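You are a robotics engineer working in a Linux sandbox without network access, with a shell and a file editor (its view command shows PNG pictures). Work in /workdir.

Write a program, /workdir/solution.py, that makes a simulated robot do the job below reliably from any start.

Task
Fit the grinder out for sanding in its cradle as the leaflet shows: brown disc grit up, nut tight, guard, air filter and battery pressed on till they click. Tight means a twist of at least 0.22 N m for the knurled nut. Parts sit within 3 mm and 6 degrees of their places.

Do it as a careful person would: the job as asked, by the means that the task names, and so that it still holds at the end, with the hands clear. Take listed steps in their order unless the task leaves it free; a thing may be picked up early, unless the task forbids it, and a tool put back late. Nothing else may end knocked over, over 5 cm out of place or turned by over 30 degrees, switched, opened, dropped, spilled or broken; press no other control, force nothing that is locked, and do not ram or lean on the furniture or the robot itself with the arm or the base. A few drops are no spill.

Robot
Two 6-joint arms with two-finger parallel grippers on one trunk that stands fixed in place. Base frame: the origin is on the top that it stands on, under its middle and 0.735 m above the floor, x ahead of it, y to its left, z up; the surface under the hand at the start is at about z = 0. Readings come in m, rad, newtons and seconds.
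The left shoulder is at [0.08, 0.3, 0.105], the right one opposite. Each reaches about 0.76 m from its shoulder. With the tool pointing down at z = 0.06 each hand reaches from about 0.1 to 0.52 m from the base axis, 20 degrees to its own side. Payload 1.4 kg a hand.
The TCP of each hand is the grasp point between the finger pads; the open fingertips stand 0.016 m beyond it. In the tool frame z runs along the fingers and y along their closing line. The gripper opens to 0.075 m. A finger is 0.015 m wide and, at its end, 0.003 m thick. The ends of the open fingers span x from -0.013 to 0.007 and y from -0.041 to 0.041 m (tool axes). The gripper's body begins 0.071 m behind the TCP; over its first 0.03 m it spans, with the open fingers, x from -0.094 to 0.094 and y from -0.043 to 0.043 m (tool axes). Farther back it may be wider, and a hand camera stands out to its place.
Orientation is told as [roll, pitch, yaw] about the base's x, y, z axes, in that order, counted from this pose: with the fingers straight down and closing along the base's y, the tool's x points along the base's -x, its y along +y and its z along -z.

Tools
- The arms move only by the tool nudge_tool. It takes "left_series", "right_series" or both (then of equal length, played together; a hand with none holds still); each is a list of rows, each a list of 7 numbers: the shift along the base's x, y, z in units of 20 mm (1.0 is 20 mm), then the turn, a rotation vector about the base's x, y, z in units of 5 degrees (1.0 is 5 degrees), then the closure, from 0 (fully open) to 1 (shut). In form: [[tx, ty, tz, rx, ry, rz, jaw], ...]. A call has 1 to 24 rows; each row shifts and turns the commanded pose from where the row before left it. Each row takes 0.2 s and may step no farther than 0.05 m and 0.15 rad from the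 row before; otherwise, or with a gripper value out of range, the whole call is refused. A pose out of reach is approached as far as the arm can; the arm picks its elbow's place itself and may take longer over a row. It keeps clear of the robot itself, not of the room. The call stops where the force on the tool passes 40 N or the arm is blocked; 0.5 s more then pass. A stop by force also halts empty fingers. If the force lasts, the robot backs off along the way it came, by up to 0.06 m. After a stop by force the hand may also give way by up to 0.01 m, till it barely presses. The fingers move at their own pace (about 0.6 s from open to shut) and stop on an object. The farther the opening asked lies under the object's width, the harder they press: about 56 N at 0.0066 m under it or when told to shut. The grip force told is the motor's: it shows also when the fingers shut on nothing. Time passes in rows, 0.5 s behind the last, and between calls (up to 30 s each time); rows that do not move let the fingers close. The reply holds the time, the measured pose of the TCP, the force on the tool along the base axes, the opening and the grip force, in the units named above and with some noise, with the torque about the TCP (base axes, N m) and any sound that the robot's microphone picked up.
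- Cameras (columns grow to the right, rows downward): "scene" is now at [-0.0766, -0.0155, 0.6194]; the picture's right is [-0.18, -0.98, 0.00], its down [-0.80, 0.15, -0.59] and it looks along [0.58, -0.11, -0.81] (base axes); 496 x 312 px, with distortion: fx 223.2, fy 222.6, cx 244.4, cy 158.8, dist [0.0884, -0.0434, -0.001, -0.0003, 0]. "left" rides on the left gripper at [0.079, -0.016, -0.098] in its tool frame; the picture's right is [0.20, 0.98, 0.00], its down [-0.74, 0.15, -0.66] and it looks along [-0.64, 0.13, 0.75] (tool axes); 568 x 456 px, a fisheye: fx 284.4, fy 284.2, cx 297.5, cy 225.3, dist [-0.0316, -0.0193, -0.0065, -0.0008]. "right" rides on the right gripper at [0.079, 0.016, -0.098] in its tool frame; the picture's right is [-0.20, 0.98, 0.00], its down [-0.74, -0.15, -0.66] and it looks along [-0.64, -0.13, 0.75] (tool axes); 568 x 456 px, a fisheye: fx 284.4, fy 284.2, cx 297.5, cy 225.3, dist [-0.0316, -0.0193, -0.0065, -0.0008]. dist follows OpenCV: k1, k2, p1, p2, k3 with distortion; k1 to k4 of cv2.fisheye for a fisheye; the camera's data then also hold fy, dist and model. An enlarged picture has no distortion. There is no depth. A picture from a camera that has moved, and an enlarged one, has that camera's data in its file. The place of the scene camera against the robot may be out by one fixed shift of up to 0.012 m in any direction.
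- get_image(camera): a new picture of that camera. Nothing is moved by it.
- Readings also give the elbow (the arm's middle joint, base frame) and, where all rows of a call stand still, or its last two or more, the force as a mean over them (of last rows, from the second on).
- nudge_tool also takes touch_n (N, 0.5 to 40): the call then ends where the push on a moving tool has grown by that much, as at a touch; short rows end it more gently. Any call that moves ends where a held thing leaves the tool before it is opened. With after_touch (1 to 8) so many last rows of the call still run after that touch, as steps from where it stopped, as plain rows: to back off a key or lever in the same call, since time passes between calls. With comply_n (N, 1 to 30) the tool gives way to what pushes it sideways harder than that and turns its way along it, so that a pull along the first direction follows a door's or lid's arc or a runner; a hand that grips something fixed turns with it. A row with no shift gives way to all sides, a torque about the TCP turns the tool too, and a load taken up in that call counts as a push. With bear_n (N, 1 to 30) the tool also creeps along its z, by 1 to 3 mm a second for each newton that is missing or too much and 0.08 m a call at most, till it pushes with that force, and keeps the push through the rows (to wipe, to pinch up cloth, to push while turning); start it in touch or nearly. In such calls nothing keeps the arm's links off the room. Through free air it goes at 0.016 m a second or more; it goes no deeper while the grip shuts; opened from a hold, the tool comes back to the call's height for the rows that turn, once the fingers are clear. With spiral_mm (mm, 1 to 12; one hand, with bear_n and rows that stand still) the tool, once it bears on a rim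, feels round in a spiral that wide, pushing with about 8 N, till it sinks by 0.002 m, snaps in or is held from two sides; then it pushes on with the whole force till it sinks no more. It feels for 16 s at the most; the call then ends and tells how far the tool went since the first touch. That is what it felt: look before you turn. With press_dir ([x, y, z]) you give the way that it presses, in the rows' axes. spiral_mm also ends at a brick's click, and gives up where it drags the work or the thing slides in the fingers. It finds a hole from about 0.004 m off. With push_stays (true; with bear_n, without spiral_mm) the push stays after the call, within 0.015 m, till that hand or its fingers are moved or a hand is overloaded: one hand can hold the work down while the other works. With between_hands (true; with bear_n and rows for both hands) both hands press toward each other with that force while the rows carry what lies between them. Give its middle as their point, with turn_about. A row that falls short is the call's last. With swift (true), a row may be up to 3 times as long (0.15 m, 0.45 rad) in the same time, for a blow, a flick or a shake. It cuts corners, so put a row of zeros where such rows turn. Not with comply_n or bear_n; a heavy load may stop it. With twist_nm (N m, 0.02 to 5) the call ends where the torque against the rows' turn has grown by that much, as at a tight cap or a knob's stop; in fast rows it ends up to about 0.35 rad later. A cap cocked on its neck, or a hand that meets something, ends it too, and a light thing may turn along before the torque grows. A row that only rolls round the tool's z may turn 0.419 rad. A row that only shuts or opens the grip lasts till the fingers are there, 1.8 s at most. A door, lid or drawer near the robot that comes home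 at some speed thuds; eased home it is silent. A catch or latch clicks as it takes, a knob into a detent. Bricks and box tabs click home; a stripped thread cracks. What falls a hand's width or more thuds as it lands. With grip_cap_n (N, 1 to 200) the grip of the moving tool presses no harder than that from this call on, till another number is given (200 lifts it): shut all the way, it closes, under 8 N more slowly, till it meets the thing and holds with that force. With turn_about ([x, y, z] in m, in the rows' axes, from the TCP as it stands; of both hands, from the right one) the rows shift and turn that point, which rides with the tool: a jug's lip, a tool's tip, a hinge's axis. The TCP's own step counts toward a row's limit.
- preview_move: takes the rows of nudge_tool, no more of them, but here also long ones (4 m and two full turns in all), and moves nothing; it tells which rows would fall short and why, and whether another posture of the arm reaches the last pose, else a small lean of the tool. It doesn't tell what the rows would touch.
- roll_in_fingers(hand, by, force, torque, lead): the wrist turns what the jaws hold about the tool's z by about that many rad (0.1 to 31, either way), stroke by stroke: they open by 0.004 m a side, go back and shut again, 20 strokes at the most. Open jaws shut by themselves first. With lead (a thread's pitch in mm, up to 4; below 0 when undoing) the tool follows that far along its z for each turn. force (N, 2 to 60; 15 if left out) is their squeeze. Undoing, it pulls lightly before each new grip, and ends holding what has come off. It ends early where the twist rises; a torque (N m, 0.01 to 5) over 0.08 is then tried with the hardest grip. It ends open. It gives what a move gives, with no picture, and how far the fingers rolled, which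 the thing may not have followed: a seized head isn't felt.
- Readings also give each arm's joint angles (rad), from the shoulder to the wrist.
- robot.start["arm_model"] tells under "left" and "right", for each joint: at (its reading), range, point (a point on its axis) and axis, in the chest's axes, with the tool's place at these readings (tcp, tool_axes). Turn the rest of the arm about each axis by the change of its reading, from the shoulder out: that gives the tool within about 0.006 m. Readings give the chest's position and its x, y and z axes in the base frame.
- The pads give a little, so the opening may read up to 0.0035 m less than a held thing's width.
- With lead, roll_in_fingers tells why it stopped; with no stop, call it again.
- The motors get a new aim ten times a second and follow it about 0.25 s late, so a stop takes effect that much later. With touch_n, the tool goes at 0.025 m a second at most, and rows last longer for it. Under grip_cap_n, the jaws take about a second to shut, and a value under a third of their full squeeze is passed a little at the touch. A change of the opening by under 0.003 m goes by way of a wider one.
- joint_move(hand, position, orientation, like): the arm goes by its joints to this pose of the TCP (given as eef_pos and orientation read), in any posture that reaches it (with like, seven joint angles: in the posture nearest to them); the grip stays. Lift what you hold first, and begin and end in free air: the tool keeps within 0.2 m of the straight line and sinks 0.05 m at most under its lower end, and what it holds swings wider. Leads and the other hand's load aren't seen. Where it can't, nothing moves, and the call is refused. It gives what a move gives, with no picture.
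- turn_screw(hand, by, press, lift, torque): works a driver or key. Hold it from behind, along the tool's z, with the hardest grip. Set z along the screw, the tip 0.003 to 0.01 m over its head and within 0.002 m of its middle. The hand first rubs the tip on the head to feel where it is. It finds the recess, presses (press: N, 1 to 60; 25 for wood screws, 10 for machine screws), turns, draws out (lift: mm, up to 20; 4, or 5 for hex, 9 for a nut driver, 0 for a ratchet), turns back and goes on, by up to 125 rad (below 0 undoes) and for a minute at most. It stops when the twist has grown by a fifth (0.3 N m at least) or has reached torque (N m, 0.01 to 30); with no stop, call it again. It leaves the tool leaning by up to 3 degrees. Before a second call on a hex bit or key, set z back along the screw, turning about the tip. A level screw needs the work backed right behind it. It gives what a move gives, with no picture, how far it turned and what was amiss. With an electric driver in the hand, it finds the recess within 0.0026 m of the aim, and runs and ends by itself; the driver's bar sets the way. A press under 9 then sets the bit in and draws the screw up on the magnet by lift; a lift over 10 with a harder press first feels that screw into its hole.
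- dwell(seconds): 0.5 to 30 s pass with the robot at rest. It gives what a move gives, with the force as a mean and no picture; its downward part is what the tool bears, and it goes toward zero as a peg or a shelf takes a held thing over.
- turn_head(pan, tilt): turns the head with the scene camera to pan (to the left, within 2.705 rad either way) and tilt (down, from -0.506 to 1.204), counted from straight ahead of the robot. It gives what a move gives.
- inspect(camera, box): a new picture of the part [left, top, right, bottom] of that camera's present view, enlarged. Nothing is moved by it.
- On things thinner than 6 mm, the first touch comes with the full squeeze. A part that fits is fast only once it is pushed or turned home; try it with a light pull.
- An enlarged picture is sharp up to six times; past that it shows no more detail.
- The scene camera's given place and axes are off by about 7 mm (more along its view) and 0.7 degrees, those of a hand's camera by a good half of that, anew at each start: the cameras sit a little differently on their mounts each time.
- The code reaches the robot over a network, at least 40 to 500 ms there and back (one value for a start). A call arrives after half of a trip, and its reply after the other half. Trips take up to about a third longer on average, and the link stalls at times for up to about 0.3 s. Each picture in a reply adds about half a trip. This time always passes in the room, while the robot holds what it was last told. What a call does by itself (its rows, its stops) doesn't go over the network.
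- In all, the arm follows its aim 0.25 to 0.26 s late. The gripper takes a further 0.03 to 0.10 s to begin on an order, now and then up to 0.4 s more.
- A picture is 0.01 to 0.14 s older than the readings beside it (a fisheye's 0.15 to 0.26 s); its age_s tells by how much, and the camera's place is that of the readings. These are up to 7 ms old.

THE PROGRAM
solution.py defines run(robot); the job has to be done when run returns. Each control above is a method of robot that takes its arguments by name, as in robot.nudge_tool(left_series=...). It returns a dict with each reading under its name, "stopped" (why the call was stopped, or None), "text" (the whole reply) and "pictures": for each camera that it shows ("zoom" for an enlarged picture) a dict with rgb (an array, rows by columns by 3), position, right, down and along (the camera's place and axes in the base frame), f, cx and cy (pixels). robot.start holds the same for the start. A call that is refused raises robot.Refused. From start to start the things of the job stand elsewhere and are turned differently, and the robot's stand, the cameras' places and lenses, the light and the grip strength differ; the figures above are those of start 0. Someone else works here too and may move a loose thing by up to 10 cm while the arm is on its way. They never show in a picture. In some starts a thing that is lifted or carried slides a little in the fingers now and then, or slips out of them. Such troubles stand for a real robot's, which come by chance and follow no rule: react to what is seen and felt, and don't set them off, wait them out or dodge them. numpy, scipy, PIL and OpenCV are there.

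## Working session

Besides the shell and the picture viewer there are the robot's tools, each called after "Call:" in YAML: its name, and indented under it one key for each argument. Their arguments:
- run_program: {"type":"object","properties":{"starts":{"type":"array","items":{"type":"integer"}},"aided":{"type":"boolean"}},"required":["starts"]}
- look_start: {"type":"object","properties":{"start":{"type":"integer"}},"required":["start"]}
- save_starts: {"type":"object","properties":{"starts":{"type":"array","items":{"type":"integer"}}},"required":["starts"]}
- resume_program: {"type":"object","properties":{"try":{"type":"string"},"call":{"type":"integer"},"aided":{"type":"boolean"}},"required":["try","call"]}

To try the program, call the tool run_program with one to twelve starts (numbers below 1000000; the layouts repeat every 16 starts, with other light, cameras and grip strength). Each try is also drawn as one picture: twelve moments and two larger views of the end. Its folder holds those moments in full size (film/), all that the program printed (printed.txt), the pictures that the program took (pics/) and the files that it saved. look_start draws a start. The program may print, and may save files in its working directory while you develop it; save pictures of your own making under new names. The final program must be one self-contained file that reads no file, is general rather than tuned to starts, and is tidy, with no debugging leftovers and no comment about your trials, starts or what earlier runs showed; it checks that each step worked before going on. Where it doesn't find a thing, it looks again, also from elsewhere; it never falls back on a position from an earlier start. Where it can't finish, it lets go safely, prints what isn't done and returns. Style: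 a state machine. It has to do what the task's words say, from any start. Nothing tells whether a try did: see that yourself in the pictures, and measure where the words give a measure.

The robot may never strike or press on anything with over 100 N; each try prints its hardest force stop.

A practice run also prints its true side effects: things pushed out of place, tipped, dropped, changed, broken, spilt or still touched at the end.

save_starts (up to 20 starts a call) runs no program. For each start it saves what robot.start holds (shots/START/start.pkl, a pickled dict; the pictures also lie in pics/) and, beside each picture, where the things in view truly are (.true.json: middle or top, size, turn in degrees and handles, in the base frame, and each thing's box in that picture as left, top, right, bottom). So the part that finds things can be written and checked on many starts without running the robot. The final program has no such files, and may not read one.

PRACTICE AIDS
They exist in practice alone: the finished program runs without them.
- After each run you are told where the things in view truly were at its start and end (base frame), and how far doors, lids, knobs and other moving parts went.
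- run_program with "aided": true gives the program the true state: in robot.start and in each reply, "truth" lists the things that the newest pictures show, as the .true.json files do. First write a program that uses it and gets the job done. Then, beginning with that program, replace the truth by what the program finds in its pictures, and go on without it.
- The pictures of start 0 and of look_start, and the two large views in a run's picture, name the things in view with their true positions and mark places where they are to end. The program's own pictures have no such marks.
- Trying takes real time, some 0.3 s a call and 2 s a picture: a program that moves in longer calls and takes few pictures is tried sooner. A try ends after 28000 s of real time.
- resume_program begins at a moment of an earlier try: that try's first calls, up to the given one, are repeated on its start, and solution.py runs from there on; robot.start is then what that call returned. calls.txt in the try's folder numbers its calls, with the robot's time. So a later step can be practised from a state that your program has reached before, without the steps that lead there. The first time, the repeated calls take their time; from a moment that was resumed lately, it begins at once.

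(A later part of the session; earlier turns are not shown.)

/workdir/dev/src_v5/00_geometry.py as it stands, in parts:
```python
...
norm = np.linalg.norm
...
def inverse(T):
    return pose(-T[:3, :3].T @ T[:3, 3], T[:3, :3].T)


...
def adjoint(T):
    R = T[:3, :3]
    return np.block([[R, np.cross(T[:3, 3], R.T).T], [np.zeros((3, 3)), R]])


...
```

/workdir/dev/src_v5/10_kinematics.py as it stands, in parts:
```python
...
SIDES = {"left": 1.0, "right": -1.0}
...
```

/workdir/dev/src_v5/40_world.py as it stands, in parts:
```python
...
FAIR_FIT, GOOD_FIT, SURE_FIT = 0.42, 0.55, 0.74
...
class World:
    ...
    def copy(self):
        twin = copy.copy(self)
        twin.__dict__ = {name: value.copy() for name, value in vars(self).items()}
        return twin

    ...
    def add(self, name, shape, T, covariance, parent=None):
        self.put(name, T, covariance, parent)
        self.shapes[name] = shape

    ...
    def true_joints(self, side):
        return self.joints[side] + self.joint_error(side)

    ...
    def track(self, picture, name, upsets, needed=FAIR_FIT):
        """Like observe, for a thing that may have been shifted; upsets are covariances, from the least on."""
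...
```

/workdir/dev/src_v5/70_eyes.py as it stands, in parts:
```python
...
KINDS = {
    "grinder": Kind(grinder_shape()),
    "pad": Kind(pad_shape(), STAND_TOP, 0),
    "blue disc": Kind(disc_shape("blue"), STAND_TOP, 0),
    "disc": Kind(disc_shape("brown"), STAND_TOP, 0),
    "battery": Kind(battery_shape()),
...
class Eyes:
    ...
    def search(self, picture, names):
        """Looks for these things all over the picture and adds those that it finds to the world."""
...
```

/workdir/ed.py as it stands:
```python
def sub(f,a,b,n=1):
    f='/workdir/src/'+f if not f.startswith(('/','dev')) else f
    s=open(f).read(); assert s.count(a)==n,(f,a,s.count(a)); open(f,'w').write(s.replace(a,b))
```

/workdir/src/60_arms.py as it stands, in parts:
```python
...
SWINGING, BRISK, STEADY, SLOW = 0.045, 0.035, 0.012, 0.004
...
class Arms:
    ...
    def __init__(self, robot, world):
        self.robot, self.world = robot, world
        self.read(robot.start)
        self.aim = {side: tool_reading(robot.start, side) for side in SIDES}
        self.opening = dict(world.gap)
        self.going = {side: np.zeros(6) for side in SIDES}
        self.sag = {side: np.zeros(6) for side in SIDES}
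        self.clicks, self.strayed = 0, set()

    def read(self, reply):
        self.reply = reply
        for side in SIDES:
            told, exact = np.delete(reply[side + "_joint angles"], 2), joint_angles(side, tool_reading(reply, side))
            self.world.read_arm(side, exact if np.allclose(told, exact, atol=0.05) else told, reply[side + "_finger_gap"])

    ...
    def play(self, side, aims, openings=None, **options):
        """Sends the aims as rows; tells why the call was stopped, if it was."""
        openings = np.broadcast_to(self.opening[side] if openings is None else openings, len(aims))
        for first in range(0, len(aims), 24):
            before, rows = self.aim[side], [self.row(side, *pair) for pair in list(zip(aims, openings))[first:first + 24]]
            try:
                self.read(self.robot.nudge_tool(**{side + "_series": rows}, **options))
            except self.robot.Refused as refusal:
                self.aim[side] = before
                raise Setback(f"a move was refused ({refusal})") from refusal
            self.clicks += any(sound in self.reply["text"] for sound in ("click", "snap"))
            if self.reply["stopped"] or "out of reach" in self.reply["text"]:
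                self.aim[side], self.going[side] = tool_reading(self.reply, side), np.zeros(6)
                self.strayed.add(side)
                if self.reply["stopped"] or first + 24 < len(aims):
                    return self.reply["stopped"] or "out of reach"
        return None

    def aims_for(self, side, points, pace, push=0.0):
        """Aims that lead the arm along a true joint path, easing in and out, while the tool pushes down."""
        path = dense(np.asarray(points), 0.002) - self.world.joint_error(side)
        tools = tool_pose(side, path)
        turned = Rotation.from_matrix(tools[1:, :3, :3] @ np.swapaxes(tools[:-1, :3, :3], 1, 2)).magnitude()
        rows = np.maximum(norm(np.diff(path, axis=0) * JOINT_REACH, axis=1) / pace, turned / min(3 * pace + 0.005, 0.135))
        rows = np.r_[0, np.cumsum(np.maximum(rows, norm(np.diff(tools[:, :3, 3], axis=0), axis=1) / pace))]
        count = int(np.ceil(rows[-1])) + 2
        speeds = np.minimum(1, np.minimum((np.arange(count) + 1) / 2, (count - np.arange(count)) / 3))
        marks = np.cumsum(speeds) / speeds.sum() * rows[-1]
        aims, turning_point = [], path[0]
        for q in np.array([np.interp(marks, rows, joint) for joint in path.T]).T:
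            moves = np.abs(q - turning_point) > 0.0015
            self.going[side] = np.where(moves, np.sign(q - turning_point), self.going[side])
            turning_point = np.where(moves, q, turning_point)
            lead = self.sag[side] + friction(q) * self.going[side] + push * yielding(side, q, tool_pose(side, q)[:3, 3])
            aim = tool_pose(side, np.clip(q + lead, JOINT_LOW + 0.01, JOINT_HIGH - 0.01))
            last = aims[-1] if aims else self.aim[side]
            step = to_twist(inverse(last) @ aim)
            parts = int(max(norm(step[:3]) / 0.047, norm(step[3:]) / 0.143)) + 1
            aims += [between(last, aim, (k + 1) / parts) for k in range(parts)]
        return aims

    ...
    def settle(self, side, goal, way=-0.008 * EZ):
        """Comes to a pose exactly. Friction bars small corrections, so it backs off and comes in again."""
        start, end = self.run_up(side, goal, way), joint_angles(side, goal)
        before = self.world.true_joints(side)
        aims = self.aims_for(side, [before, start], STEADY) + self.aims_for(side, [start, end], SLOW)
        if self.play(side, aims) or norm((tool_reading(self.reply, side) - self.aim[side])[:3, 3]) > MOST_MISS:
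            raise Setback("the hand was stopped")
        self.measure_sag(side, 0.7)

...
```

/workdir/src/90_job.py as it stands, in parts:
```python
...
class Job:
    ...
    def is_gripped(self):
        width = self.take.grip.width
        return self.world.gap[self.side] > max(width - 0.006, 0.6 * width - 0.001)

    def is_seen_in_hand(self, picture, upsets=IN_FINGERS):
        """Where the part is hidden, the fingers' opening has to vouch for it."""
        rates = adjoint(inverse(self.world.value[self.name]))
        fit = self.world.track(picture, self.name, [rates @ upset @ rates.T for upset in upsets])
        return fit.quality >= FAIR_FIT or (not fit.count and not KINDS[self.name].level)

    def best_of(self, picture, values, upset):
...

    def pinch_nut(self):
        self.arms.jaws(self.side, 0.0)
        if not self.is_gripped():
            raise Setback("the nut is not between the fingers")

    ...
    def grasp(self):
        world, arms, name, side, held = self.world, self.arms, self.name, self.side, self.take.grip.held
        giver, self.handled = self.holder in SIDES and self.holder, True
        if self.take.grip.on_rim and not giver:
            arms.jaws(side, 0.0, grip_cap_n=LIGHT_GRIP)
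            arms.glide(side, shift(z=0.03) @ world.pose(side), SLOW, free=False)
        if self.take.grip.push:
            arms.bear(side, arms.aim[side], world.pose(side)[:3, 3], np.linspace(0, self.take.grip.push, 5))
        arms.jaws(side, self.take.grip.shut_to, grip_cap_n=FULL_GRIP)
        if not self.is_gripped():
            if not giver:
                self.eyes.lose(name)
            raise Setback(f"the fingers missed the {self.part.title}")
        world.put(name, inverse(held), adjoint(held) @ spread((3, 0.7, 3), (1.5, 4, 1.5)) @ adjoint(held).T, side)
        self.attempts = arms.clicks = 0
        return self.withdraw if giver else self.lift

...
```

```bash
cd /workdir && cat src/40_world.py
```

```text
# ---------------------------------------------------------------------------------------------------------------------
# What is known about the room: a Kalman filter over the things' poses and the errors of the arms and cameras
# ---------------------------------------------------------------------------------------------------------------------

JOINT_OFFSET = np.array([19, 10, 10, 36, 26, 50]) * 1e-3
JOINT_SLACK = np.array([3.0, 2.0, 2.0, 3.5, 3.5, 3.5]) * 1e-3
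FAIR_FIT, GOOD_FIT, SURE_FIT = 0.42, 0.55, 0.74


def spread(shifts, turns):
    """The covariance of a twist, from its deviations in mm and in degrees."""
    return np.diag(np.r_[np.broadcast_to(shifts, 3) * MM, np.broadcast_to(turns, 3) * DEG] ** 2)


class World:
    """Each unknown is a pose against its parent, or a set of six joint errors. The hands are frames too."""

    def __init__(self):
        self.value, self.parent, self.slot, self.shapes = {}, {}, {}, {}
        self.covariance = np.zeros((0, 0))
        self.joints, self.gap = {}, {}
        for side in SIDES:
            self.put(side + " offset", np.zeros(6), np.diag(JOINT_OFFSET ** 2))
            self.put(side + " slack", np.zeros(6), np.diag(JOINT_SLACK ** 2))

    def copy(self):
        twin = copy.copy(self)
        twin.__dict__ = {name: value.copy() for name, value in vars(self).items()}
        return twin

    def put(self, name, value, covariance, parent=None):
        if name not in self.slot:
            self.slot[name] = slice(len(self.covariance), len(self.covariance) + 6)
            self.covariance = np.pad(self.covariance, (0, 6))
        k = self.slot[name]
        self.value[name], self.parent[name] = value, parent
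        self.covariance[k, :] = self.covariance[:, k] = 0
        self.covariance[k, k] = covariance

    def add(self, name, shape, T, covariance, parent=None):
        self.put(name, T, covariance, parent)
        self.shapes[name] = shape

    def put_seen(self, camera, name, shape, T):
        """Adds a thing that lies at rest where the camera shows it; its place shares the camera's error."""
        self.add(name, shape, inverse(self.eye(camera)) @ T, spread((8, 8, 20), 5), camera + " camera")
        self.attach(name, None)
        self.rest(name, T)

    def put_guessed(self, camera, name, shape, T, turns):
        """Adds a thing that may lie or lean anyhow; one picture tells little about its distance."""
        ray, about_middle = unit(carry(inverse(T), self.eye(camera)[None, :3, 3])[0] - shape.middle), adjoint(shift(*shape.middle))
        covariance = spread(3, turns) + np.pad(np.outer(ray, ray) * 0.025 ** 2, (0, 3))
        self.add(name, shape, T, about_middle @ covariance @ about_middle.T)

    def rest(self, name, T):
        """Takes in that the thing has the height and the lean of pose T."""
        now, H = self.relative(name, None)
        H = np.kron(np.eye(2), now[:3, :3]) @ H
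        flat = np.diag(np.r_[0, 0, 1 / (0.2 * MM), 1 / (0.15 * DEG), 1 / (0.15 * DEG), 0] ** 2)
        lean = np.cross(now[:3, :3] @ T[2, :3], EZ)
        self.update(H, flat, flat @ np.r_[T[:3, 3] - now[:3, 3], lean])

    def rest_if_flat(self, name):
        """The same for a thing that seems to lie with one of its sides on the table."""
        T = self.pose(name)
        up = T[:3, :3] @ T[2, :3].round()
        flat = T @ from_twist(np.r_[0, 0, 0, np.cross(up, EZ) @ T[:3, :3]])
        lowest = carry(flat, np.vstack(self.shapes[name].solids))[:, 2].min()
        if norm(up - EZ) < (0.07 if self.shapes[name].reach < 0.04 else 0.045) and lowest < 0.006:
            self.rest(name, shift(z=-lowest) @ flat)

    def placed(self, but=()):
        """The shapes and poses of the things that do not ride in a hand."""
        return [(shape, self.pose(name)) for name, shape in self.shapes.items() if name not in but and self.parent[name] not in SIDES]

    def held_by(self, side):
        return next((name for name in self.shapes if self.parent[name] == side), None)

    def forget(self, name):
        self.shapes.pop(name, None)

    def loosen(self, name, covariance):
        self.covariance[self.slot[name], self.slot[name]] += covariance

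    def read_arm(self, side, joints, gap):
        """Takes new readings; the slack in the joints is drawn anew the farther they have gone."""
        moved = np.abs(joints - self.joints.get(side, joints))
        keep, k = np.exp(-moved.sum() / 1.5 - np.minimum(moved, 0.01) * 20), self.slot[side + " slack"]
        self.value[side + " slack"] = self.value[side + " slack"] * keep
        self.covariance[k, :] *= keep[:, None]
        self.covariance[:, k] *= keep
        self.covariance[k, k] += np.diag((1 - keep ** 2) * JOINT_SLACK ** 2)
        self.joints[side], self.gap[side] = joints, gap

    def joint_error(self, side):
        return self.value[side + " offset"] + self.value[side + " slack"]

    def true_joints(self, side):
        return self.joints[side] + self.joint_error(side)

    def frame(self, name):
        """A frame's pose, and the rates of its twist about the base frame's origin by all unknowns."""
        J = np.zeros((6, len(self.covariance)))
        if name is None:
            return np.eye(4), J
        if name in SIDES:
            q = self.true_joints(name)
            J[:, self.slot[name + " offset"]] = J[:, self.slot[name + " slack"]] = joint_twists(name, q)
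            return tool_pose(name, q), J
        T, J = self.frame(self.parent[name])
        T = T @ self.value[name]
        J[:, self.slot[name]] = adjoint(T)
        return T, J

    def pose(self, name):
        return self.frame(name)[0]

    def relative(self, name, base):
        """The pose of one frame in another, and the rates of its own twist."""
        (T, J), (B, K) = self.frame(name), self.frame(base)
        return inverse(B) @ T, adjoint(inverse(T)) @ (J - K)

    def attach(self, name, parent):
        """From now on the thing moves with this parent."""
        T, H = self.relative(name, parent)
        change = np.eye(len(self.covariance))
        change[self.slot[name]] = H
        self.value[name], self.parent[name], self.covariance = T, parent, change @ self.covariance @ change.T

    def update(self, H, information, pull):
        gain = self.covariance @ H.T @ np.linalg.inv(np.eye(6) + information @ H @ self.covariance @ H.T)
        step = gain @ pull
        self.covariance -= gain @ information @ H @ self.covariance
        self.covariance = (self.covariance + self.covariance.T) / 2
        for name, k in self.slot.items():
            value = self.value[name]
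            self.value[name] = value + step[k] if value.ndim == 1 else value @ from_twist(step[k])

    def shape(self, name):
        return hand_shape(round(self.gap[name] / MM * 5) / 5) if name in SIDES else self.shapes[name]

    def balls(self, side):
        """The balls that cover an arm and its camera."""
        camera = hand_balls(side, 0)[-8:]
        return np.vstack([arm_balls(side, self.true_joints(side)), np.c_[carry(self.pose(side), camera[:, :3]), camera[:, 3]]])

    def hider(self, view, but=(), own=None):
        """A test for points in the frame of a camera at pose view: which are hidden by the things or the robot."""
        frames = [(self.shape(name), inverse(self.pose(name)) @ view)
                  for name in (*SIDES, *self.shapes) if name not in but]
        balls = np.vstack([self.balls(side) for side in SIDES if side != own])
        centres, radii = carry(inverse(view), balls[:, :3]), balls[:, 3]

        def hidden(X):
            along = unit(X) @ centres.T
            crossed = ((centres ** 2).sum(1) - along ** 2 < radii ** 2) & (along > 0) & (along < norm(X, axis=1)[:, None])
            result = crossed.any(1)
            for shape, T in frames:
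                result[~result] = shape.hides(T[:3, 3], carry(T, X[~result]))
            return result

        return hidden

    def eye(self, camera):
        return self.pose(camera + " camera")

    def fit(self, picture, name):
        T, H = self.relative(name, picture.camera + " camera")
        hidden = self.hider(self.eye(picture.camera), (name,), picture.camera)
        return fit_edges(picture, self.shape(name), T, H @ self.covariance @ H.T + spread(0.05, 0.02), hidden), H

    def take_bearings(self, picture, names, seed):
        """Where a camera's pose is vague, several things together tell it more surely than one."""
        camera, edges = picture.camera + " camera", []
        for name in names:
            T, hidden = self.relative(name, camera)[0], self.hider(self.pose(camera), (name,), picture.camera)
            u, normals, rates = picture.edges_of(self.shapes[name], T, hidden)
            edges.append((u, normals, -rates @ adjoint(inverse(T))))
        u, normals, rates = map(np.concatenate, zip(*edges))
        H = self.relative(camera, names[0])[1]
        if len(u) > 60 and pixel_spread(rates, H @ self.covariance @ H.T) > 4:
            J = np.einsum("na,nai->ni", normals, rates)
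            information = 0.4 * J.T @ J / len(u)
            self.update(H, information, information @ rough_fit(picture, u, normals, rates, H @ self.covariance @ H.T, seed))

    def observe_all(self, picture, names):
        """Learns from several standing things, if on the whole they fit the picture; tells whether they do."""
        for seed in range(3):
            twin = self.copy()
            twin.take_bearings(picture, names, seed)
            fits = [twin.observe(picture, name, GOOD_FIT) for name in names]
            if sum(fit.count for fit in fits if fit.quality >= GOOD_FIT) > 0.5 * sum(fit.count for fit in fits):
                self.__dict__ = vars(twin)
                return True
        return False

    def observe(self, picture, name, needed=FAIR_FIT):
        """Fits one thing, or a hand's fingers, to the picture and learns from that if the fit is good enough."""
        fit, H = self.fit(picture, name)
        if fit.quality >= needed:
            self.update(H, fit.information, fit.pull)
        return fit

    def track(self, picture, name, upsets, needed=FAIR_FIT):
        """Like observe, for a thing that may have been shifted; upsets are covariances, from the least on."""
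        fits = []
        for upset in upsets:
            twin = self.copy()
            twin.loosen(name, upset)
            fits.append(twin.fit(picture, name))
            if fits[0][0].quality > SURE_FIT:
                break
        best = max(fit.quality for fit, _ in fits)
        (fit, H), upset = next(pair for pair in zip(fits, upsets) if pair[0][0].quality >= best - 0.04)
        if fit.quality >= needed:
            self.loosen(name, upset)
            self.update(H, fit.information, fit.pull)
        return fit
```

```bash
cd /workdir && cat > /tmp/s.py <<'EOF'
import glob,re,numpy as np,collections
# after each 'left the tool' stop: what came next
C=collections.Counter()
for f in sorted(glob.glob('runs/0*/dev.txt')):
    if f[5:8] in('046','047'): continue
    L=open(f).read().split('\n')
    for i,l in enumerate(L):
        if 'PLAY stopped' in l and 'left the tool' in l:
            prev=[x for x in L[:i] if '== ' in x][-1]; nxt=[x for x in L[i:] if '== ' in x][:2]
            def s(x):
                m=re.search(r'== (\w+) \[(.*?)\].*?(TRUE.*?gap [\d.]+)',x); 
                return f"{m[1]} {m[2]} {m[3]}" if m else re.sub(r'.*== ','',x)[:50]
            print(f[5:-8],l[:11],'|',s(prev)[:22],'|',' | '.join(re.sub(' +',' ',s(x)) for x in nxt[:1]),'|',s(nxt[1]).split()[0] if nxt[1:] else '')
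EOF
python3 /tmp/s.py | cut -c1-170
```

```text
035_start34 [ 55  182s] | carry 'flange' TRUE [2 | take_stock 'flange' TRUE [225. -19. 4.] z0 tilt 0 yaw -21.0 gap 0.0 | find
035_start36 [239  815s] | carry 'battery' TRUE [ | take_stock 'battery' TRUE [ 336. -216. 26.] z0 tilt 90 yaw -174.0 gap 0.3 | find
035_start37 [101  344s] | lift 'pad' TRUE [283.  | take_stock 'pad' TRUE [347. 203. 9.] z0 tilt 180 yaw 142.0 gap 0.0 | find
035_start43 [113  419s] | lift 'flange' TRUE [ 2 | take_stock 'flange' TRUE [ 298. -196. 4.] z0 tilt 0 yaw 163.0 gap 0.2 | find
037_start61 [582 2055s] | lift 'battery' TRUE [  | take_stock 'battery' TRUE [ 370. -400. 50.] z0 tilt 0 yaw -83.0 gap 0.2 | find
038_start87 [386 1373s] | find 'battery' TRUE [  | take_stock 'battery' TRUE [ 372. -404. 50.] z0 tilt 0 yaw 167.0 gap 0.0 | find
039_start104 [323 1715s] | grasp 'disc' TRUE [390 | take_stock 'disc' TRUE [390. 269. 36.] z-12 tilt 46 yaw 7.0 gap 0.3 | find
039_start104 [344 1799s] | lift 'disc' TRUE [392. | take_stock 'disc' TRUE [414. 292. 32.] z-2 tilt 39 yaw 26.0 gap 0.2 | find
039_start107 [572 3317s] | lift 'battery' TRUE [  | take_stock 'battery' TRUE [ 467. -147. 50.] z0 tilt 0 yaw -50.0 gap 0.0 | find
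039_start107 [618 3510s] | carry 'battery' TRUE [ | take_stock 'battery' TRUE [ 506. -155. 26.] z0 tilt 90 yaw 33.0 gap 0.2 | find
039_start108 [418 2746s] | carry 'nut' TRUE [175. | take_stock 'nut' TRUE [191. -90. 7.] z0 tilt 0 yaw 86.0 gap 0.0 | find
039_start110 [168 1438s] | find 'pad' TRUE [268.  | take_stock 'pad' TRUE [267. 79. 34.] z-20 tilt 45 yaw -102.0 gap 0.2 | find
039_start110 [322 2275s] | carry 'nut' TRUE [ 304 | take_stock 'nut' TRUE [ 309. -557. 7.] z0 tilt 0 yaw -44.0 gap 0.0 | find
039_start110 [342 2346s] | lift 'nut' TRUE [ 309. | take_stock 'nut' TRUE [ 309. -556. 7.] z0 tilt 0 yaw -40.0 gap 0.0 | find
039_start110 [546 3212s] | lift 'battery' TRUE [1 | take_stock 'battery' TRUE [172. -70. 50.] z0 tilt 0 yaw 115.0 gap 0.0 | find
039_start112 [165 1051s] | lift 'pad' TRUE [340.  | take_stock 'pad' TRUE [348. 170. 9.] z0 tilt 0 yaw -74.0 gap 0.0 | find
039_start112 [206 1308s] | lift 'pad' TRUE [354.  | take_stock 'pad' TRUE [351. 174. 9.] z0 tilt 0 yaw -86.0 gap 0.0 | find
039_start112 [227 1410s] | lift 'pad' TRUE [353.  | take_stock 'pad' TRUE [343. 170. 9.] z0 tilt 0 yaw -90.0 gap 0.0 | find
042_start132 [118  400s] | lift 'pad' TRUE [362.  | take_stock 'pad' TRUE [357. 219. 9.] z0 tilt 0 yaw -100.0 gap 0.0 | find
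042_start133 [143  520s] | hand_over 'pad' TRUE [ | take_stock 'pad' TRUE [417. 164. 45.] z-11 tilt 127 yaw -31.0 gap 0.2 | find
042_start134 [ 82  275s] | carry 'flange' TRUE [  | take_stock 'flange' TRUE [ 84. 113. 4.] z0 tilt 0 yaw -53.0 gap 0.0 | find
042_start135 [190  728s] | lift 'pad' TRUE [340.  | take_stock 'pad' TRUE [342. 202. 9.] z0 tilt 0 yaw -38.0 gap 0.0 | find
042_start135 [211  802s] | lift 'pad' TRUE [344.  | take_stock 'pad' TRUE [335. 205. 9.] z0 tilt 0 yaw -40.0 gap 0.0 | find
042_start138 [316 1139s] | hand_over 'disc' TRUE  | take_stock 'disc' TRUE [501. 332. 1.] z0 tilt 180 yaw -16.0 gap 0.1 | find
042_start138 [469 1643s] | set_aside 'battery' TR | take_stock 'battery' TRUE [368. -93. 38.] z0 tilt 80 yaw 178.0 gap 0.1 | find
042_start139 [274  967s] | lift 'disc' TRUE [153. | take_stock 'disc' TRUE [150. -70. 1.] z0 tilt 0 yaw 62.0 gap 0.0 | find
042_start140 [376 1571s] | lift 'disc' TRUE [451. | take_stock 'disc' TRUE [449. 162. 10.] z-4 tilt 11 yaw 155.0 gap 0.0 | find
042_start140 [401 1623s] | put_down 'disc' TRUE [ | take_stock 'disc' TRUE [437. 175. 11.] z-4 tilt 12 yaw 127.0 gap 0.0 | find
043_start146 [ 60  249s] | lift ['flange'] right  | take_stock ['flange'] right gap 0.0 F [0. 0.5 0. | find
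043_start146 [208  797s] | lift ['nut'] right  ga | take_stock ['nut'] right gap 0.0 F [2.9 1.9 1. ] | find
044_start158 [203  948s] | lift ['nut'] right  ga | take_stock ['nut'] right gap 0.0 F [ 1.2 -1.4 2. | find
044_start158 [429 1680s] | take_stock ['battery'] | find ['battery'] right gap 0.0 F [-0.2 0.1 -0.3] | approach
044_start160 [106  461s] | lift ['pad'] left  gap | take_stock ['pad'] left gap 0.2 F [1.5 1.6 1.8] | find
044_start166 [302 1163s] | screw ['nut'] left  of | reach_nut ['nut'] left off [-0. 0. -0.] sd [0.4  | tighten
045_start167 [231  827s] | lift ['disc'] left  ga | take_stock ['disc'] left gap 0.2 F [ 3. -0.3 1. | find
045_start167 [273  947s] | lift ['disc'] left  ga | take_stock ['disc'] left gap 0.0 F [ 2.4 -0.9 1. | find
045_start167 [358 1117s] | grasp ['disc'] left  g | give_up ['disc'] left gap 0.1 F [-1.7 -0.8 3.8] | finish
045_start168 [181  573s] | hand_over ['disc'] lef | take_stock ['disc'] left gap 0.0 F [ 0.6 0.3 -0. | find
048_start179 [204  680s] | hand_over 'disc' TRUE  | take_stock 'disc' TRUE [487. 300. 1.] z0 tilt 180 yaw 11.0 gap 44.9 | find
048_start187 [179  569s] | lift 'disc' TRUE [514. | set_aside 'disc' TRUE [515. 279. 1.] z0 tilt 0 yaw -92.0 gap 41.8 | hand_over
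```

```bash
cd /workdir && cat > /tmp/s2.py <<'EOF'
import glob,re,numpy as np,collections
Q=collections.defaultdict(list)
for f in sorted(glob.glob('runs/04[3-58]*/dev.txt')+glob.glob('runs/03[5-9]*/dev.txt')):
    L=open(f).read().split('\n'); st=''
    for i,l in enumerate(L):
        if '== ' in l: st=l.split('== ')[1].split()[0]
        m=re.search(r'track (\w+) (disc|pad) q([\d.]+) n(\d+) d \[(.*?)\]',l)
        if m and st in('lift','carry','align','take_stock','insert'):
            t=next((re.search(r'TRUE \[(.*?)\]',x) for x in L[i:] if 'TRUE' in x),None)
            if not t: continue
            z=float(t[1].split()[2]); d=np.linalg.norm([float(x) for x in m[5].split()])
            Q[m[2],'scene' if m[1]=='scene' else 'hand',z>85].append((float(m[3]),int(m[4]),d))
for k,v in sorted(Q.items()):
    v=np.array(v); v=v[v[:,1]>0]; print(k,len(v),'q',np.percentile(v[:,0],[0,1,5,25,50,95,100]).round(2),'d',np.percentile(v[:,2],[50,95,99,100]).round(1))
EOF
python3 /tmp/s2.py; sed -n 95,190p src/30_vision.py
```

```text
('disc', 'hand', False) 59 q [0.05 0.07 0.13 0.22 0.28 0.83 0.85] d [0.  4.3 6.9 7.6]
('disc', 'hand', True) 245 q [0.25 0.35 0.6  0.8  0.82 0.85 0.86] d [ 0.2  3.3  4.5 10. ]
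('disc', 'scene', False) 5 q [0.18 0.2  0.26 0.58 0.58 0.62 0.63] d [28.4 34.9 35.2 35.2]
('disc', 'scene', True) 200 q [0.74 0.74 0.75 0.77 0.79 0.85 0.86] d [0.7 4.3 5.  5.7]
('pad', 'hand', False) 10 q [0.44 0.45 0.48 0.6  0.68 0.79 0.79] d [2.7 5.8 5.8 5.8]
('pad', 'hand', True) 358 q [0.2  0.34 0.49 0.63 0.68 0.74 0.78] d [ 0.3  6.6  9.6 19.2]
('pad', 'scene', True) 293 q [0.73 0.74 0.76 0.78 0.8  0.83 0.85] d [ 0.5  3.4  5.7 10.7]
        if blur not in self._directed:
            layers = (np.sqrt(cv2.GaussianBlur(a, (0, 0), blur) * blur / 2 + 0.01) for a in self._directed[0])
            self._directed[blur] = np.array([a - 0.8 * cv2.blur(a, (int(6 * blur + 9),) * 2) for a in layers])
        return self._directed[blur]

    def edge_match(self, U, normals, blur):
        """How well each of the sets of edge pixels U lies on edges of the right direction."""
        direction = np.round(np.arctan2(normals[:, 1], normals[:, 0]) / np.pi * 8).astype(int) % 8
        U = np.clip(U + 0.5, 0, self.size - 1).astype(int)
        return self.edge_layers(blur)[direction, U[..., 1], U[..., 0]].mean(-1)

    def edges_across(self, u, normals, reach):
        """The offsets and weights of the four strongest edges along each normal."""
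        steps, along = np.arange(-reach - 2, reach + 3)[:, None], normals[:, None, ::-1] * (-1, 1)
        grids = [(u[:, None] + steps * normals[:, None] + k * along).astype(np.float32) for k in range(-2, 3)]
        profile = np.mean([cv2.remap(self.log, grid, None, cv2.INTER_LINEAR, borderMode=cv2.BORDER_REPLICATE)
                           for grid in grids], 0)
        slope = profile[:, 2:] - profile[:, :-2]
        strength = np.sqrt((slope ** 2).mean(2) + 4 * slope.var(2))
        before, here, after = strength[:, :-2], strength[:, 1:-1], strength[:, 2:]
        peaks = np.where((here >= before) & (here > after), here, 0)
        best = np.arange(len(u))[:, None], np.argsort(-peaks, 1)[:, :4]
        fine = 0.5 * (before - after)[best] / np.minimum((before - 2 * here + after)[best], -1e-9)
        peaks = peaks[best]
        weights = peaks ** 2 / (peaks ** 2 + 0.06 ** 2) * np.sqrt(peaks / (peaks[:, :1] + 1e-9))
        return best[1] - reach + np.clip(fine, -1, 1), weights

    def tints(self):
        log = np.log(cv2.GaussianBlur(self.rgb.astype(np.float32), (0, 0), 1.0) + 8)
        return np.dstack([log[..., 0] - log[..., 1], log[..., 2] - log[..., 1], log.mean(2)])

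    def colour_layers(self, table):
        """For each colour, how well each pixel has it; the points given lie on the bare table."""
        tints = self.tints()
        tints -= np.median(self.value_at(np.moveaxis(tints, 2, 0), self.project(table)), 1)
        return {name: np.exp(-0.125 * (((tints - np.float32(middle)) / np.float32(spread)) ** 2).sum(2) ** 2)
                for name, (middle, spread) in COLOURS.items()}


def pixel_spread(rates, covariance):
    return np.sqrt(np.einsum("nai,ij,naj->n", rates, covariance, rates).mean() / 2)


def rough_fit(picture, u, normals, rates, covariance, seed=0):
    """Cross-entropy search for the twist that lays the edges best on the picture."""
    random = np.random.default_rng(seed)
    some = random.permutation(len(u))[:300]
    u, normals, rates = u[some], normals[some], rates[some]
    prior, mean = np.linalg.inv(covariance), np.zeros(6)
    for count in (2000, 600, 600, 600, 600):
        blur = min((1.5, 2.5, 4.0, 7.0), key=lambda b: abs(b - pixel_spread(rates, covariance) / 4))
        twists = np.vstack([mean, random.multivariate_normal(mean, covariance, count, method="eigh")])
        scores = picture.edge_match(u + np.einsum("nai,ki->kna", rates, twists), normals, blur)
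        best = twists[np.argsort(0.002 * (twists @ prior * twists).sum(1) - scores)[:30]]
        mean, covariance = best[:8].mean(0), np.cov(best.T) + 0.15 * covariance
    return best[0]


@dataclass
class Fit:
    """What a picture tells about a twist, in information form; quality is the share of the edges that were found."""
    quality: float = 0.0
    count: int = 0
    information: np.ndarray = None
    pull: np.ndarray = None


def fit_edges(picture, shape, T, covariance, hidden):
    """Fits the shape, expected at pose T in the camera's frame with this covariance of its twist."""
    twist, prior, fit = np.zeros(6), np.linalg.inv(covariance), Fit()
    u, normals, rates = picture.edges_of(shape, T, hidden)
    expected = len(u)
    if expected < 15:
        return fit
    if pixel_spread(rates, covariance) > 2.0:
        twist = rough_fit(picture, u, normals, rates, covariance)
    for widening in (4.0, 2.0, 1.0):
        u, normals, rates = picture.edges_of(shape, T @ from_twist(twist), hidden)
        if len(u) < 15:
            return Fit(count=expected)
        per_mm = norm(rates[:, :, :3], axis=(1, 2)) * MM / np.sqrt(2)
        blur, error = np.maximum(0.7, 0.17 * per_mm), np.hypot(0.35, 0.22 * per_mm)
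        offsets, weights = picture.edges_across(u, normals, int(2 * widening * np.median(blur)) + 2)
        J = np.einsum("na,nai->ni", normals, rates)
        offsets = offsets + (J @ twist)[:, None]
        for narrowing in (1.4, 1.2, 1.0, 1.0):
            likely = weights * np.exp(-0.5 * ((offsets - (J @ twist)[:, None]).T / (blur * widening * narrowing)).T ** 2)
            found = likely.sum(1) / (likely.sum(1) + 0.15)
            target = (likely * offsets).sum(1) / (likely.sum(1) + 1e-12)
            # Neighbouring samples share their errors, so a whole fit counts only as a few independent ones.
            weight = found / error ** 2 * min(0.3, (40 if widening > 1 else 16) / (found.sum() + 1e-9))
            fit = Fit(found.sum() / max(len(u), 0.75 * expected), len(u), J.T @ (J * weight[:, None]), J.T @ (weight * target))
            twist = np.linalg.solve(prior + fit.information, fit.pull)
    return fit
```

```bash
cd /workdir && cat > /tmp/e.py <<'EOF'
from ed import sub
sub('40_world.py','''        return twin

    def put(''','''        return twin

    def become(self, twin):
        self.__dict__ = vars(twin)

    def put(''')
sub('40_world.py','''                self.__dict__ = vars(twin)
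                return True''','''                self.become(twin)
                return True''')
sub('60_arms.py','''        self.clicks, self.strayed = 0, set()''','''        self.clicks, self.strayed, self.emptied = 0, set(), set()''')
sub('60_arms.py','''            if self.reply["stopped"] or "out of reach"''','''            if "left the tool" in self.reply["text"]:
                self.emptied.add(side)
            if self.reply["stopped"] or "out of reach"''')
sub('60_arms.py','''    def aims_for(self, side, points, pace, push=0.0):
        """Aims that lead the arm along a true joint path, easing in and out, while the tool pushes down."""''','''    def aims_for(self, side, points, pace, push=0.0, earlier=()):
        """The earlier aims, and ones that lead the arm along a true joint path, easing in and out, while the tool pushes down."""''')
sub('60_arms.py','''aims, turning_point = [], path[0]''','''aims, turning_point = list(earlier), path[0]''')
sub('60_arms.py','''        before = self.world.true_joints(side)
        aims = self.aims_for(side, [before, start], STEADY) + self.aims_for(side, [start, end], SLOW)
''','''        backing = self.aims_for(side, [self.world.true_joints(side), start], STEADY)
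        aims = self.aims_for(side, [start, end], SLOW, earlier=backing)
''')
sub('90_job.py','''        return self.world.gap[self.side] > max(width - 0.006, 0.6 * width - 0.001)''','''        return self.side not in self.arms.emptied and self.world.gap[self.side] > max(width - 0.006, 0.6 * width - 0.001)''')
sub('90_job.py','''        """Where the part is hidden, the fingers' opening has to vouch for it."""
        rates = adjoint(inverse(self.world.value[self.name]))
        fit = self.world.track(picture, self.name, [rates @ upset @ rates.T for upset in upsets])
        return fit.quality >= FAIR_FIT or (not fit.count and not KINDS[self.name].level)
''','''        """Where the part is hidden, the fingers' opening has to vouch for it. Far from where it was, it has to fit surely."""
        world, name, before = self.world, self.name, self.world.copy()
        rates = adjoint(inverse(world.value[name]))
        fit = world.track(picture, name, [rates @ upset @ rates.T for upset in upsets])
        if KINDS[name].level and fit.quality < SURE_FIT and norm((world.value[name] - before.value[name])[:3, 3]) > 0.02:
            world.become(before)
            return False
        return fit.quality >= FAIR_FIT or (not fit.count and not KINDS[name].level)
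''')
sub('90_job.py','''        giver, self.handled = self.holder in SIDES and self.holder, True
''','''        giver, self.handled = self.holder in SIDES and self.holder, True
        arms.emptied.discard(side)
''')
sub('90_job.py','''    def pinch_nut(self):
''','''    def pinch_nut(self):
        self.arms.emptied.discard(self.side)
''')
EOF
PYTHONPATH=. python3 /tmp/e.py; grep -n "is_gripped\|emptied" src/*.py; cat src/70_eyes.py | sed -n 1,200p
```

```text
src/60_arms.py:36:        self.clicks, self.strayed, self.emptied = 0, set(), set()
src/60_arms.py:62:                self.emptied.add(side)
src/90_job.py:188:    def is_gripped(self):
src/90_job.py:190:        return self.side not in self.arms.emptied and self.world.gap[self.side] > max(width - 0.006, 0.6 * width - 0.001)
src/90_job.py:229:        if not self.is_gripped():
src/90_job.py:257:        for camera in ((self.side, "scene") if flat else cameras) if self.is_gripped() else ():
src/90_job.py:324:        self.arms.emptied.discard(self.side)
src/90_job.py:326:        if not self.is_gripped():
src/90_job.py:421:        arms.emptied.discard(side)
src/90_job.py:428:        if not self.is_gripped():
src/90_job.py:650:        if self.holder in SIDES and self.setbacks == MOST_SETBACKS + 1 and self.is_gripped():
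# ---------------------------------------------------------------------------------------------------------------------
# Looking
# ---------------------------------------------------------------------------------------------------------------------

CELL = 0.006
TABLE = np.stack(np.meshgrid(np.arange(0.0, 0.66, CELL), np.arange(-0.72, 0.66, CELL), [0.0], indexing="ij"), -1)[:, :, 0]
ARM_PLATES = (TABLE[..., 0] < 0.11) & (np.abs(np.abs(TABLE[..., 1]) - 0.3) < 0.11)
BENCH = ~ARM_PLATES & (TABLE[..., 0] < 0.62)
WORK_AREA = BENCH & (np.abs(TABLE[..., 0] - 0.32) < 0.26) & (np.abs(TABLE[..., 1] + 0.05) < 0.6)
STAND_TOP = 0.06
LEAFLET_WIDTH = 0.44
FAIR_GUESS, FAIR_FIND, SURE_FIND = 0.78, 0.83, 0.95
TILE = np.array([180, 113])


@dataclass
class Kind:
    shape: Shape
    level: float = 0.0
    symmetry: int = 1
    most_lean: float = 180

    @property
    def yaws(self):
        return np.arange(0, 360 / self.symmetry, 10) * DEG if self.symmetry else np.zeros(1)

    @property
    def attitudes(self):
        """Turns that cover all the ways in which it may have come to rest after a fall."""
        if not self.symmetry:
            return np.array([turn(2, yaw) @ turn(1, lean) @ turn(2, -yaw) for lean in np.arange(0, self.most_lean + 1, 18) * DEG
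                             for yaw in np.linspace(0, 2 * np.pi, 1 + int(19 * np.sin(lean)), endpoint=False)])
        ups = [up for up in lattice(*[(-1, 0, 1)] * 3) if 0 < np.abs(up).sum() < 3 and (self.symmetry == 1 or up[:2] >= (0, 0))]
        return np.array([turn(2, yaw) @ turn(1, -np.arccos(unit(up)[2])) @ turn(2, -np.arctan2(up[1], up[0]))
                         for up in ups for yaw in np.arange(0, 360, 15) * DEG])


# In the order in which they are sought: what is found masks the places that it hides. Symmetry 0 means round.
KINDS = {
    "grinder": Kind(grinder_shape()),
    "pad": Kind(pad_shape(), STAND_TOP, 0),
    "blue disc": Kind(disc_shape("blue"), STAND_TOP, 0),
    "disc": Kind(disc_shape("brown"), STAND_TOP, 0),
    "battery": Kind(battery_shape()),
    "guard": Kind(guard_shape()),
    "filter": Kind(filter_shape(), symmetry=2),
    "nut": Kind(nut_shape(), symmetry=0),
    "flange": Kind(flange_shape(), symmetry=0, most_lean=90),
}


@dataclass
class Guess:
    """A pose that a fallen part may have, by one picture that was taken from the place eye."""
    rating: float
    pose: np.ndarray
    covariance: np.ndarray
    points: np.ndarray
    eye: np.ndarray = None

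    @property
    def middle(self):
        return self.points.mean(0)


def peaks_of(share, shape):
    """The points of the table at which a share stands out, the most marked first."""
    share = share - cv2.GaussianBlur(share, (0, 0), 1.2 * min(shape.reach, 0.06) / CELL)
    peaks = np.argwhere((share == cv2.dilate(share, np.ones((7, 7)))) & (share > 0.1))
    return [TABLE[i, j] for i, j in sorted(peaks, key=lambda peak: -share[tuple(peak)])]


class Eyes:
    def __init__(self, robot, world):
        self.robot, self.world = robot, world
        self.lens, self.random = {}, np.random.default_rng(0)
        self.unseen, self.lost_at, self.refuted = WORK_AREA.copy(), {}, []

    def mount_hand_camera(self, side, reply):
        """Takes the camera's given place on the hand and corrects it by a picture of the fingers."""
        data = reply["pictures"][side]
        self.lens[side] = Picture(side, data)
        mount = inverse(tool_reading(reply, side)) @ camera_pose(data)
        self.world.put(side + " camera", mount, spread((2.5, 2.5, 6), 0.3), side)
        self.world.observe(self.lens[side], side)

    def mount_scene_camera(self):
        self.robot.turn_head(pan=0.0, tilt=0.95)
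        data = self.robot.get_image(camera="scene")["pictures"]["scene"]
        self.lens["scene"] = Picture("scene", data)
        self.world.put("scene camera", camera_pose(data), spread((6, 6, 12), 0.6))

    def whole(self, camera):
        return Picture(camera, self.robot.get_image(camera=camera)["pictures"][camera])

    def enlarged(self, camera, box):
        return Picture(camera, self.robot.inspect(camera=camera, box=[int(v) for v in box])["pictures"]["zoom"])

    def close_up(self, camera, points):
        """A picture of these points of the room, enlarged where that can be done."""
        lens, X = self.lens[camera], carry(inverse(self.world.eye(camera)), points)
        u = lens.project(X[lens.shows(X)])
        if len(u) < 0.3 * len(X):
            return self.whole(camera)
        middle, half = (u.min(0) + u.max(0)) / 2, np.ptp(u, axis=0) / 2
        if camera == "scene":
            half = max(*((half + 5) / lens.size), 1 / 12) * lens.size
            return self.enlarged(camera, np.r_[np.maximum(middle - half, 0), np.minimum(middle + half, lens.size)])
        half = max(half.max() + 14, 48)
        corners = np.clip(middle + half * np.array(lattice((-1, 1), (-1, 1))), 0, lens.size)
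        if norm(corners - lens.centre, axis=1).max() > 0.97 * lens.focal[0]:
            return self.whole(camera)
        return self.enlarged(camera, np.r_[corners[0], corners[-1]])

    def points_of(self, name):
        return carry(self.world.pose(name), self.world.shapes[name].skin)

    def share_in_view(self, camera, points, but=()):
        view = self.world.eye(camera)
        X = carry(inverse(view), points)
        return np.mean(self.lens[camera].shows(X) & ~self.world.hider(view, but, camera)(X))

    def in_view(self, picture, points, but=()):
        view = self.world.eye(picture.camera)
        X = carry(inverse(view), points.reshape(-1, 3))
        shown = picture.shows(X)
        shown[shown] = ~self.world.hider(view, but, picture.camera)(X[shown])
        if picture.camera in SIDES:
            shown &= X[:, 1] < 0.25 * X[:, 2]
        return X.reshape(points.shape), shown.reshape(points.shape[:-1])

    def scene_survey(self, cells):
        """A sharp picture of those of these cells of the table that are now in the scene camera's view."""
        lens = self.lens["scene"]
        X, shown = self.in_view(lens, TABLE[cells])
        if shown.sum() < 60:
            return None
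        u = lens.project(X[shown])
        low, high = np.maximum(u.min(0) - (15, 35), 0), np.minimum(u.max(0) + 15, lens.size)
        counts = np.maximum(1, np.ceil((high - low - 8) / (TILE - 8))).astype(int)
        corners = [np.minimum(corner, lens.size - TILE)
                   for corner in product(*(np.linspace(a, b, n) for a, b, n in zip(low, high - TILE, counts)))]
        wanted = [corner for corner in corners if ((u > corner) & (u < corner + TILE + 15)).all(1).sum() > 10]
        return Picture.joined([self.enlarged("scene", np.r_[corner, corner + TILE]) for corner in wanted or corners])

    def as_if(self, side, joints):
        """These eyes in a world in which the arm has other joint angles."""
        twin = copy.copy(self)
        twin.world = self.world.copy()
        twin.world.joints[side] = joints - self.world.joint_error(side)
        return twin

    def viewpoints(self, planner, points, sides, former=None):
        """Sides and new arm postures from which a hand's camera shows these points, the most telling first.
        A view tells the less, the nearer its direction is to that from a former place."""
        cells, views = points[::len(points) // 200 + 1], []
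        for side, target in product(sides, cells[::len(cells) // 6 + 1]):
            headings = np.arange(0, 360, 30) + self.random.uniform(0, 30)
            tools = np.array([shift(*target) @ pointing(heading * DEG, tilt * DEG) @ shift(0.02, 0, -back)
                              for heading in headings for tilt, back in ((10, 0.15), (25, 0.18), (40, 0.21))])
            Q = joint_angles(side, tools)
            Q = Q[np.abs(Q - self.world.true_joints(side)).max(1) > 0.3]
            for q in Q[planner.clearance(side, Q, FULL_GAP, planner.obstacles()) > 0.02]:
                twin = self.as_if(side, q)
                X, shown = twin.in_view(self.lens[side], cells)
                apart = 1 if former is None else norm(unit(former - target) - unit(twin.world.eye(side)[:3, 3] - target))
                views.append(((shown & self.sharp(self.lens[side], X)).mean() * min(0.3 + apart, 1), side, q))
        return [(side, q) for share, side, q in sorted(views, key=lambda view: -view[0]) if share > 0]

    @staticmethod
    def sharp(picture, X):
        return norm(X, axis=-1) < 0.0016 * picture.focal[0]

    def colours_of(self, picture):
        X, shown = self.in_view(picture, TABLE[::3, ::3])
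        return picture.colour_layers(X[shown]) if shown.any() else None

    def search(self, picture, names):
        """Looks for these things all over the picture and adds those that it finds to the world."""
        colours = self.colours_of(picture)
        if not colours:
            return
        if "leaflet" not in self.world.shapes and picture.camera == "scene":
            self.find_leaflet(picture, colours["white"])
        for name in names:
            self.find(picture, colours, name)
        self.mark_seen(picture)

    def mark_seen(self, picture):
        X, shown = self.in_view(picture, TABLE + 0.006 * EZ)
        self.unseen &= cv2.erode((shown & self.sharp(picture, X)).astype(np.uint8), np.ones((3, 3))) == 0
        self.drop_taken_cells()

    def lose(self, name):
        """The thing is not where it was thought to be: its surroundings count as unseen again."""
        self.lost_at[name] = self.world.pose(name)[:2, 3]
        self.unseen = WORK_AREA & (norm(TABLE[..., :2] - self.lost_at[name], axis=2) < 0.13)
        self.world.forget(name)

    def refute(self, name):
```

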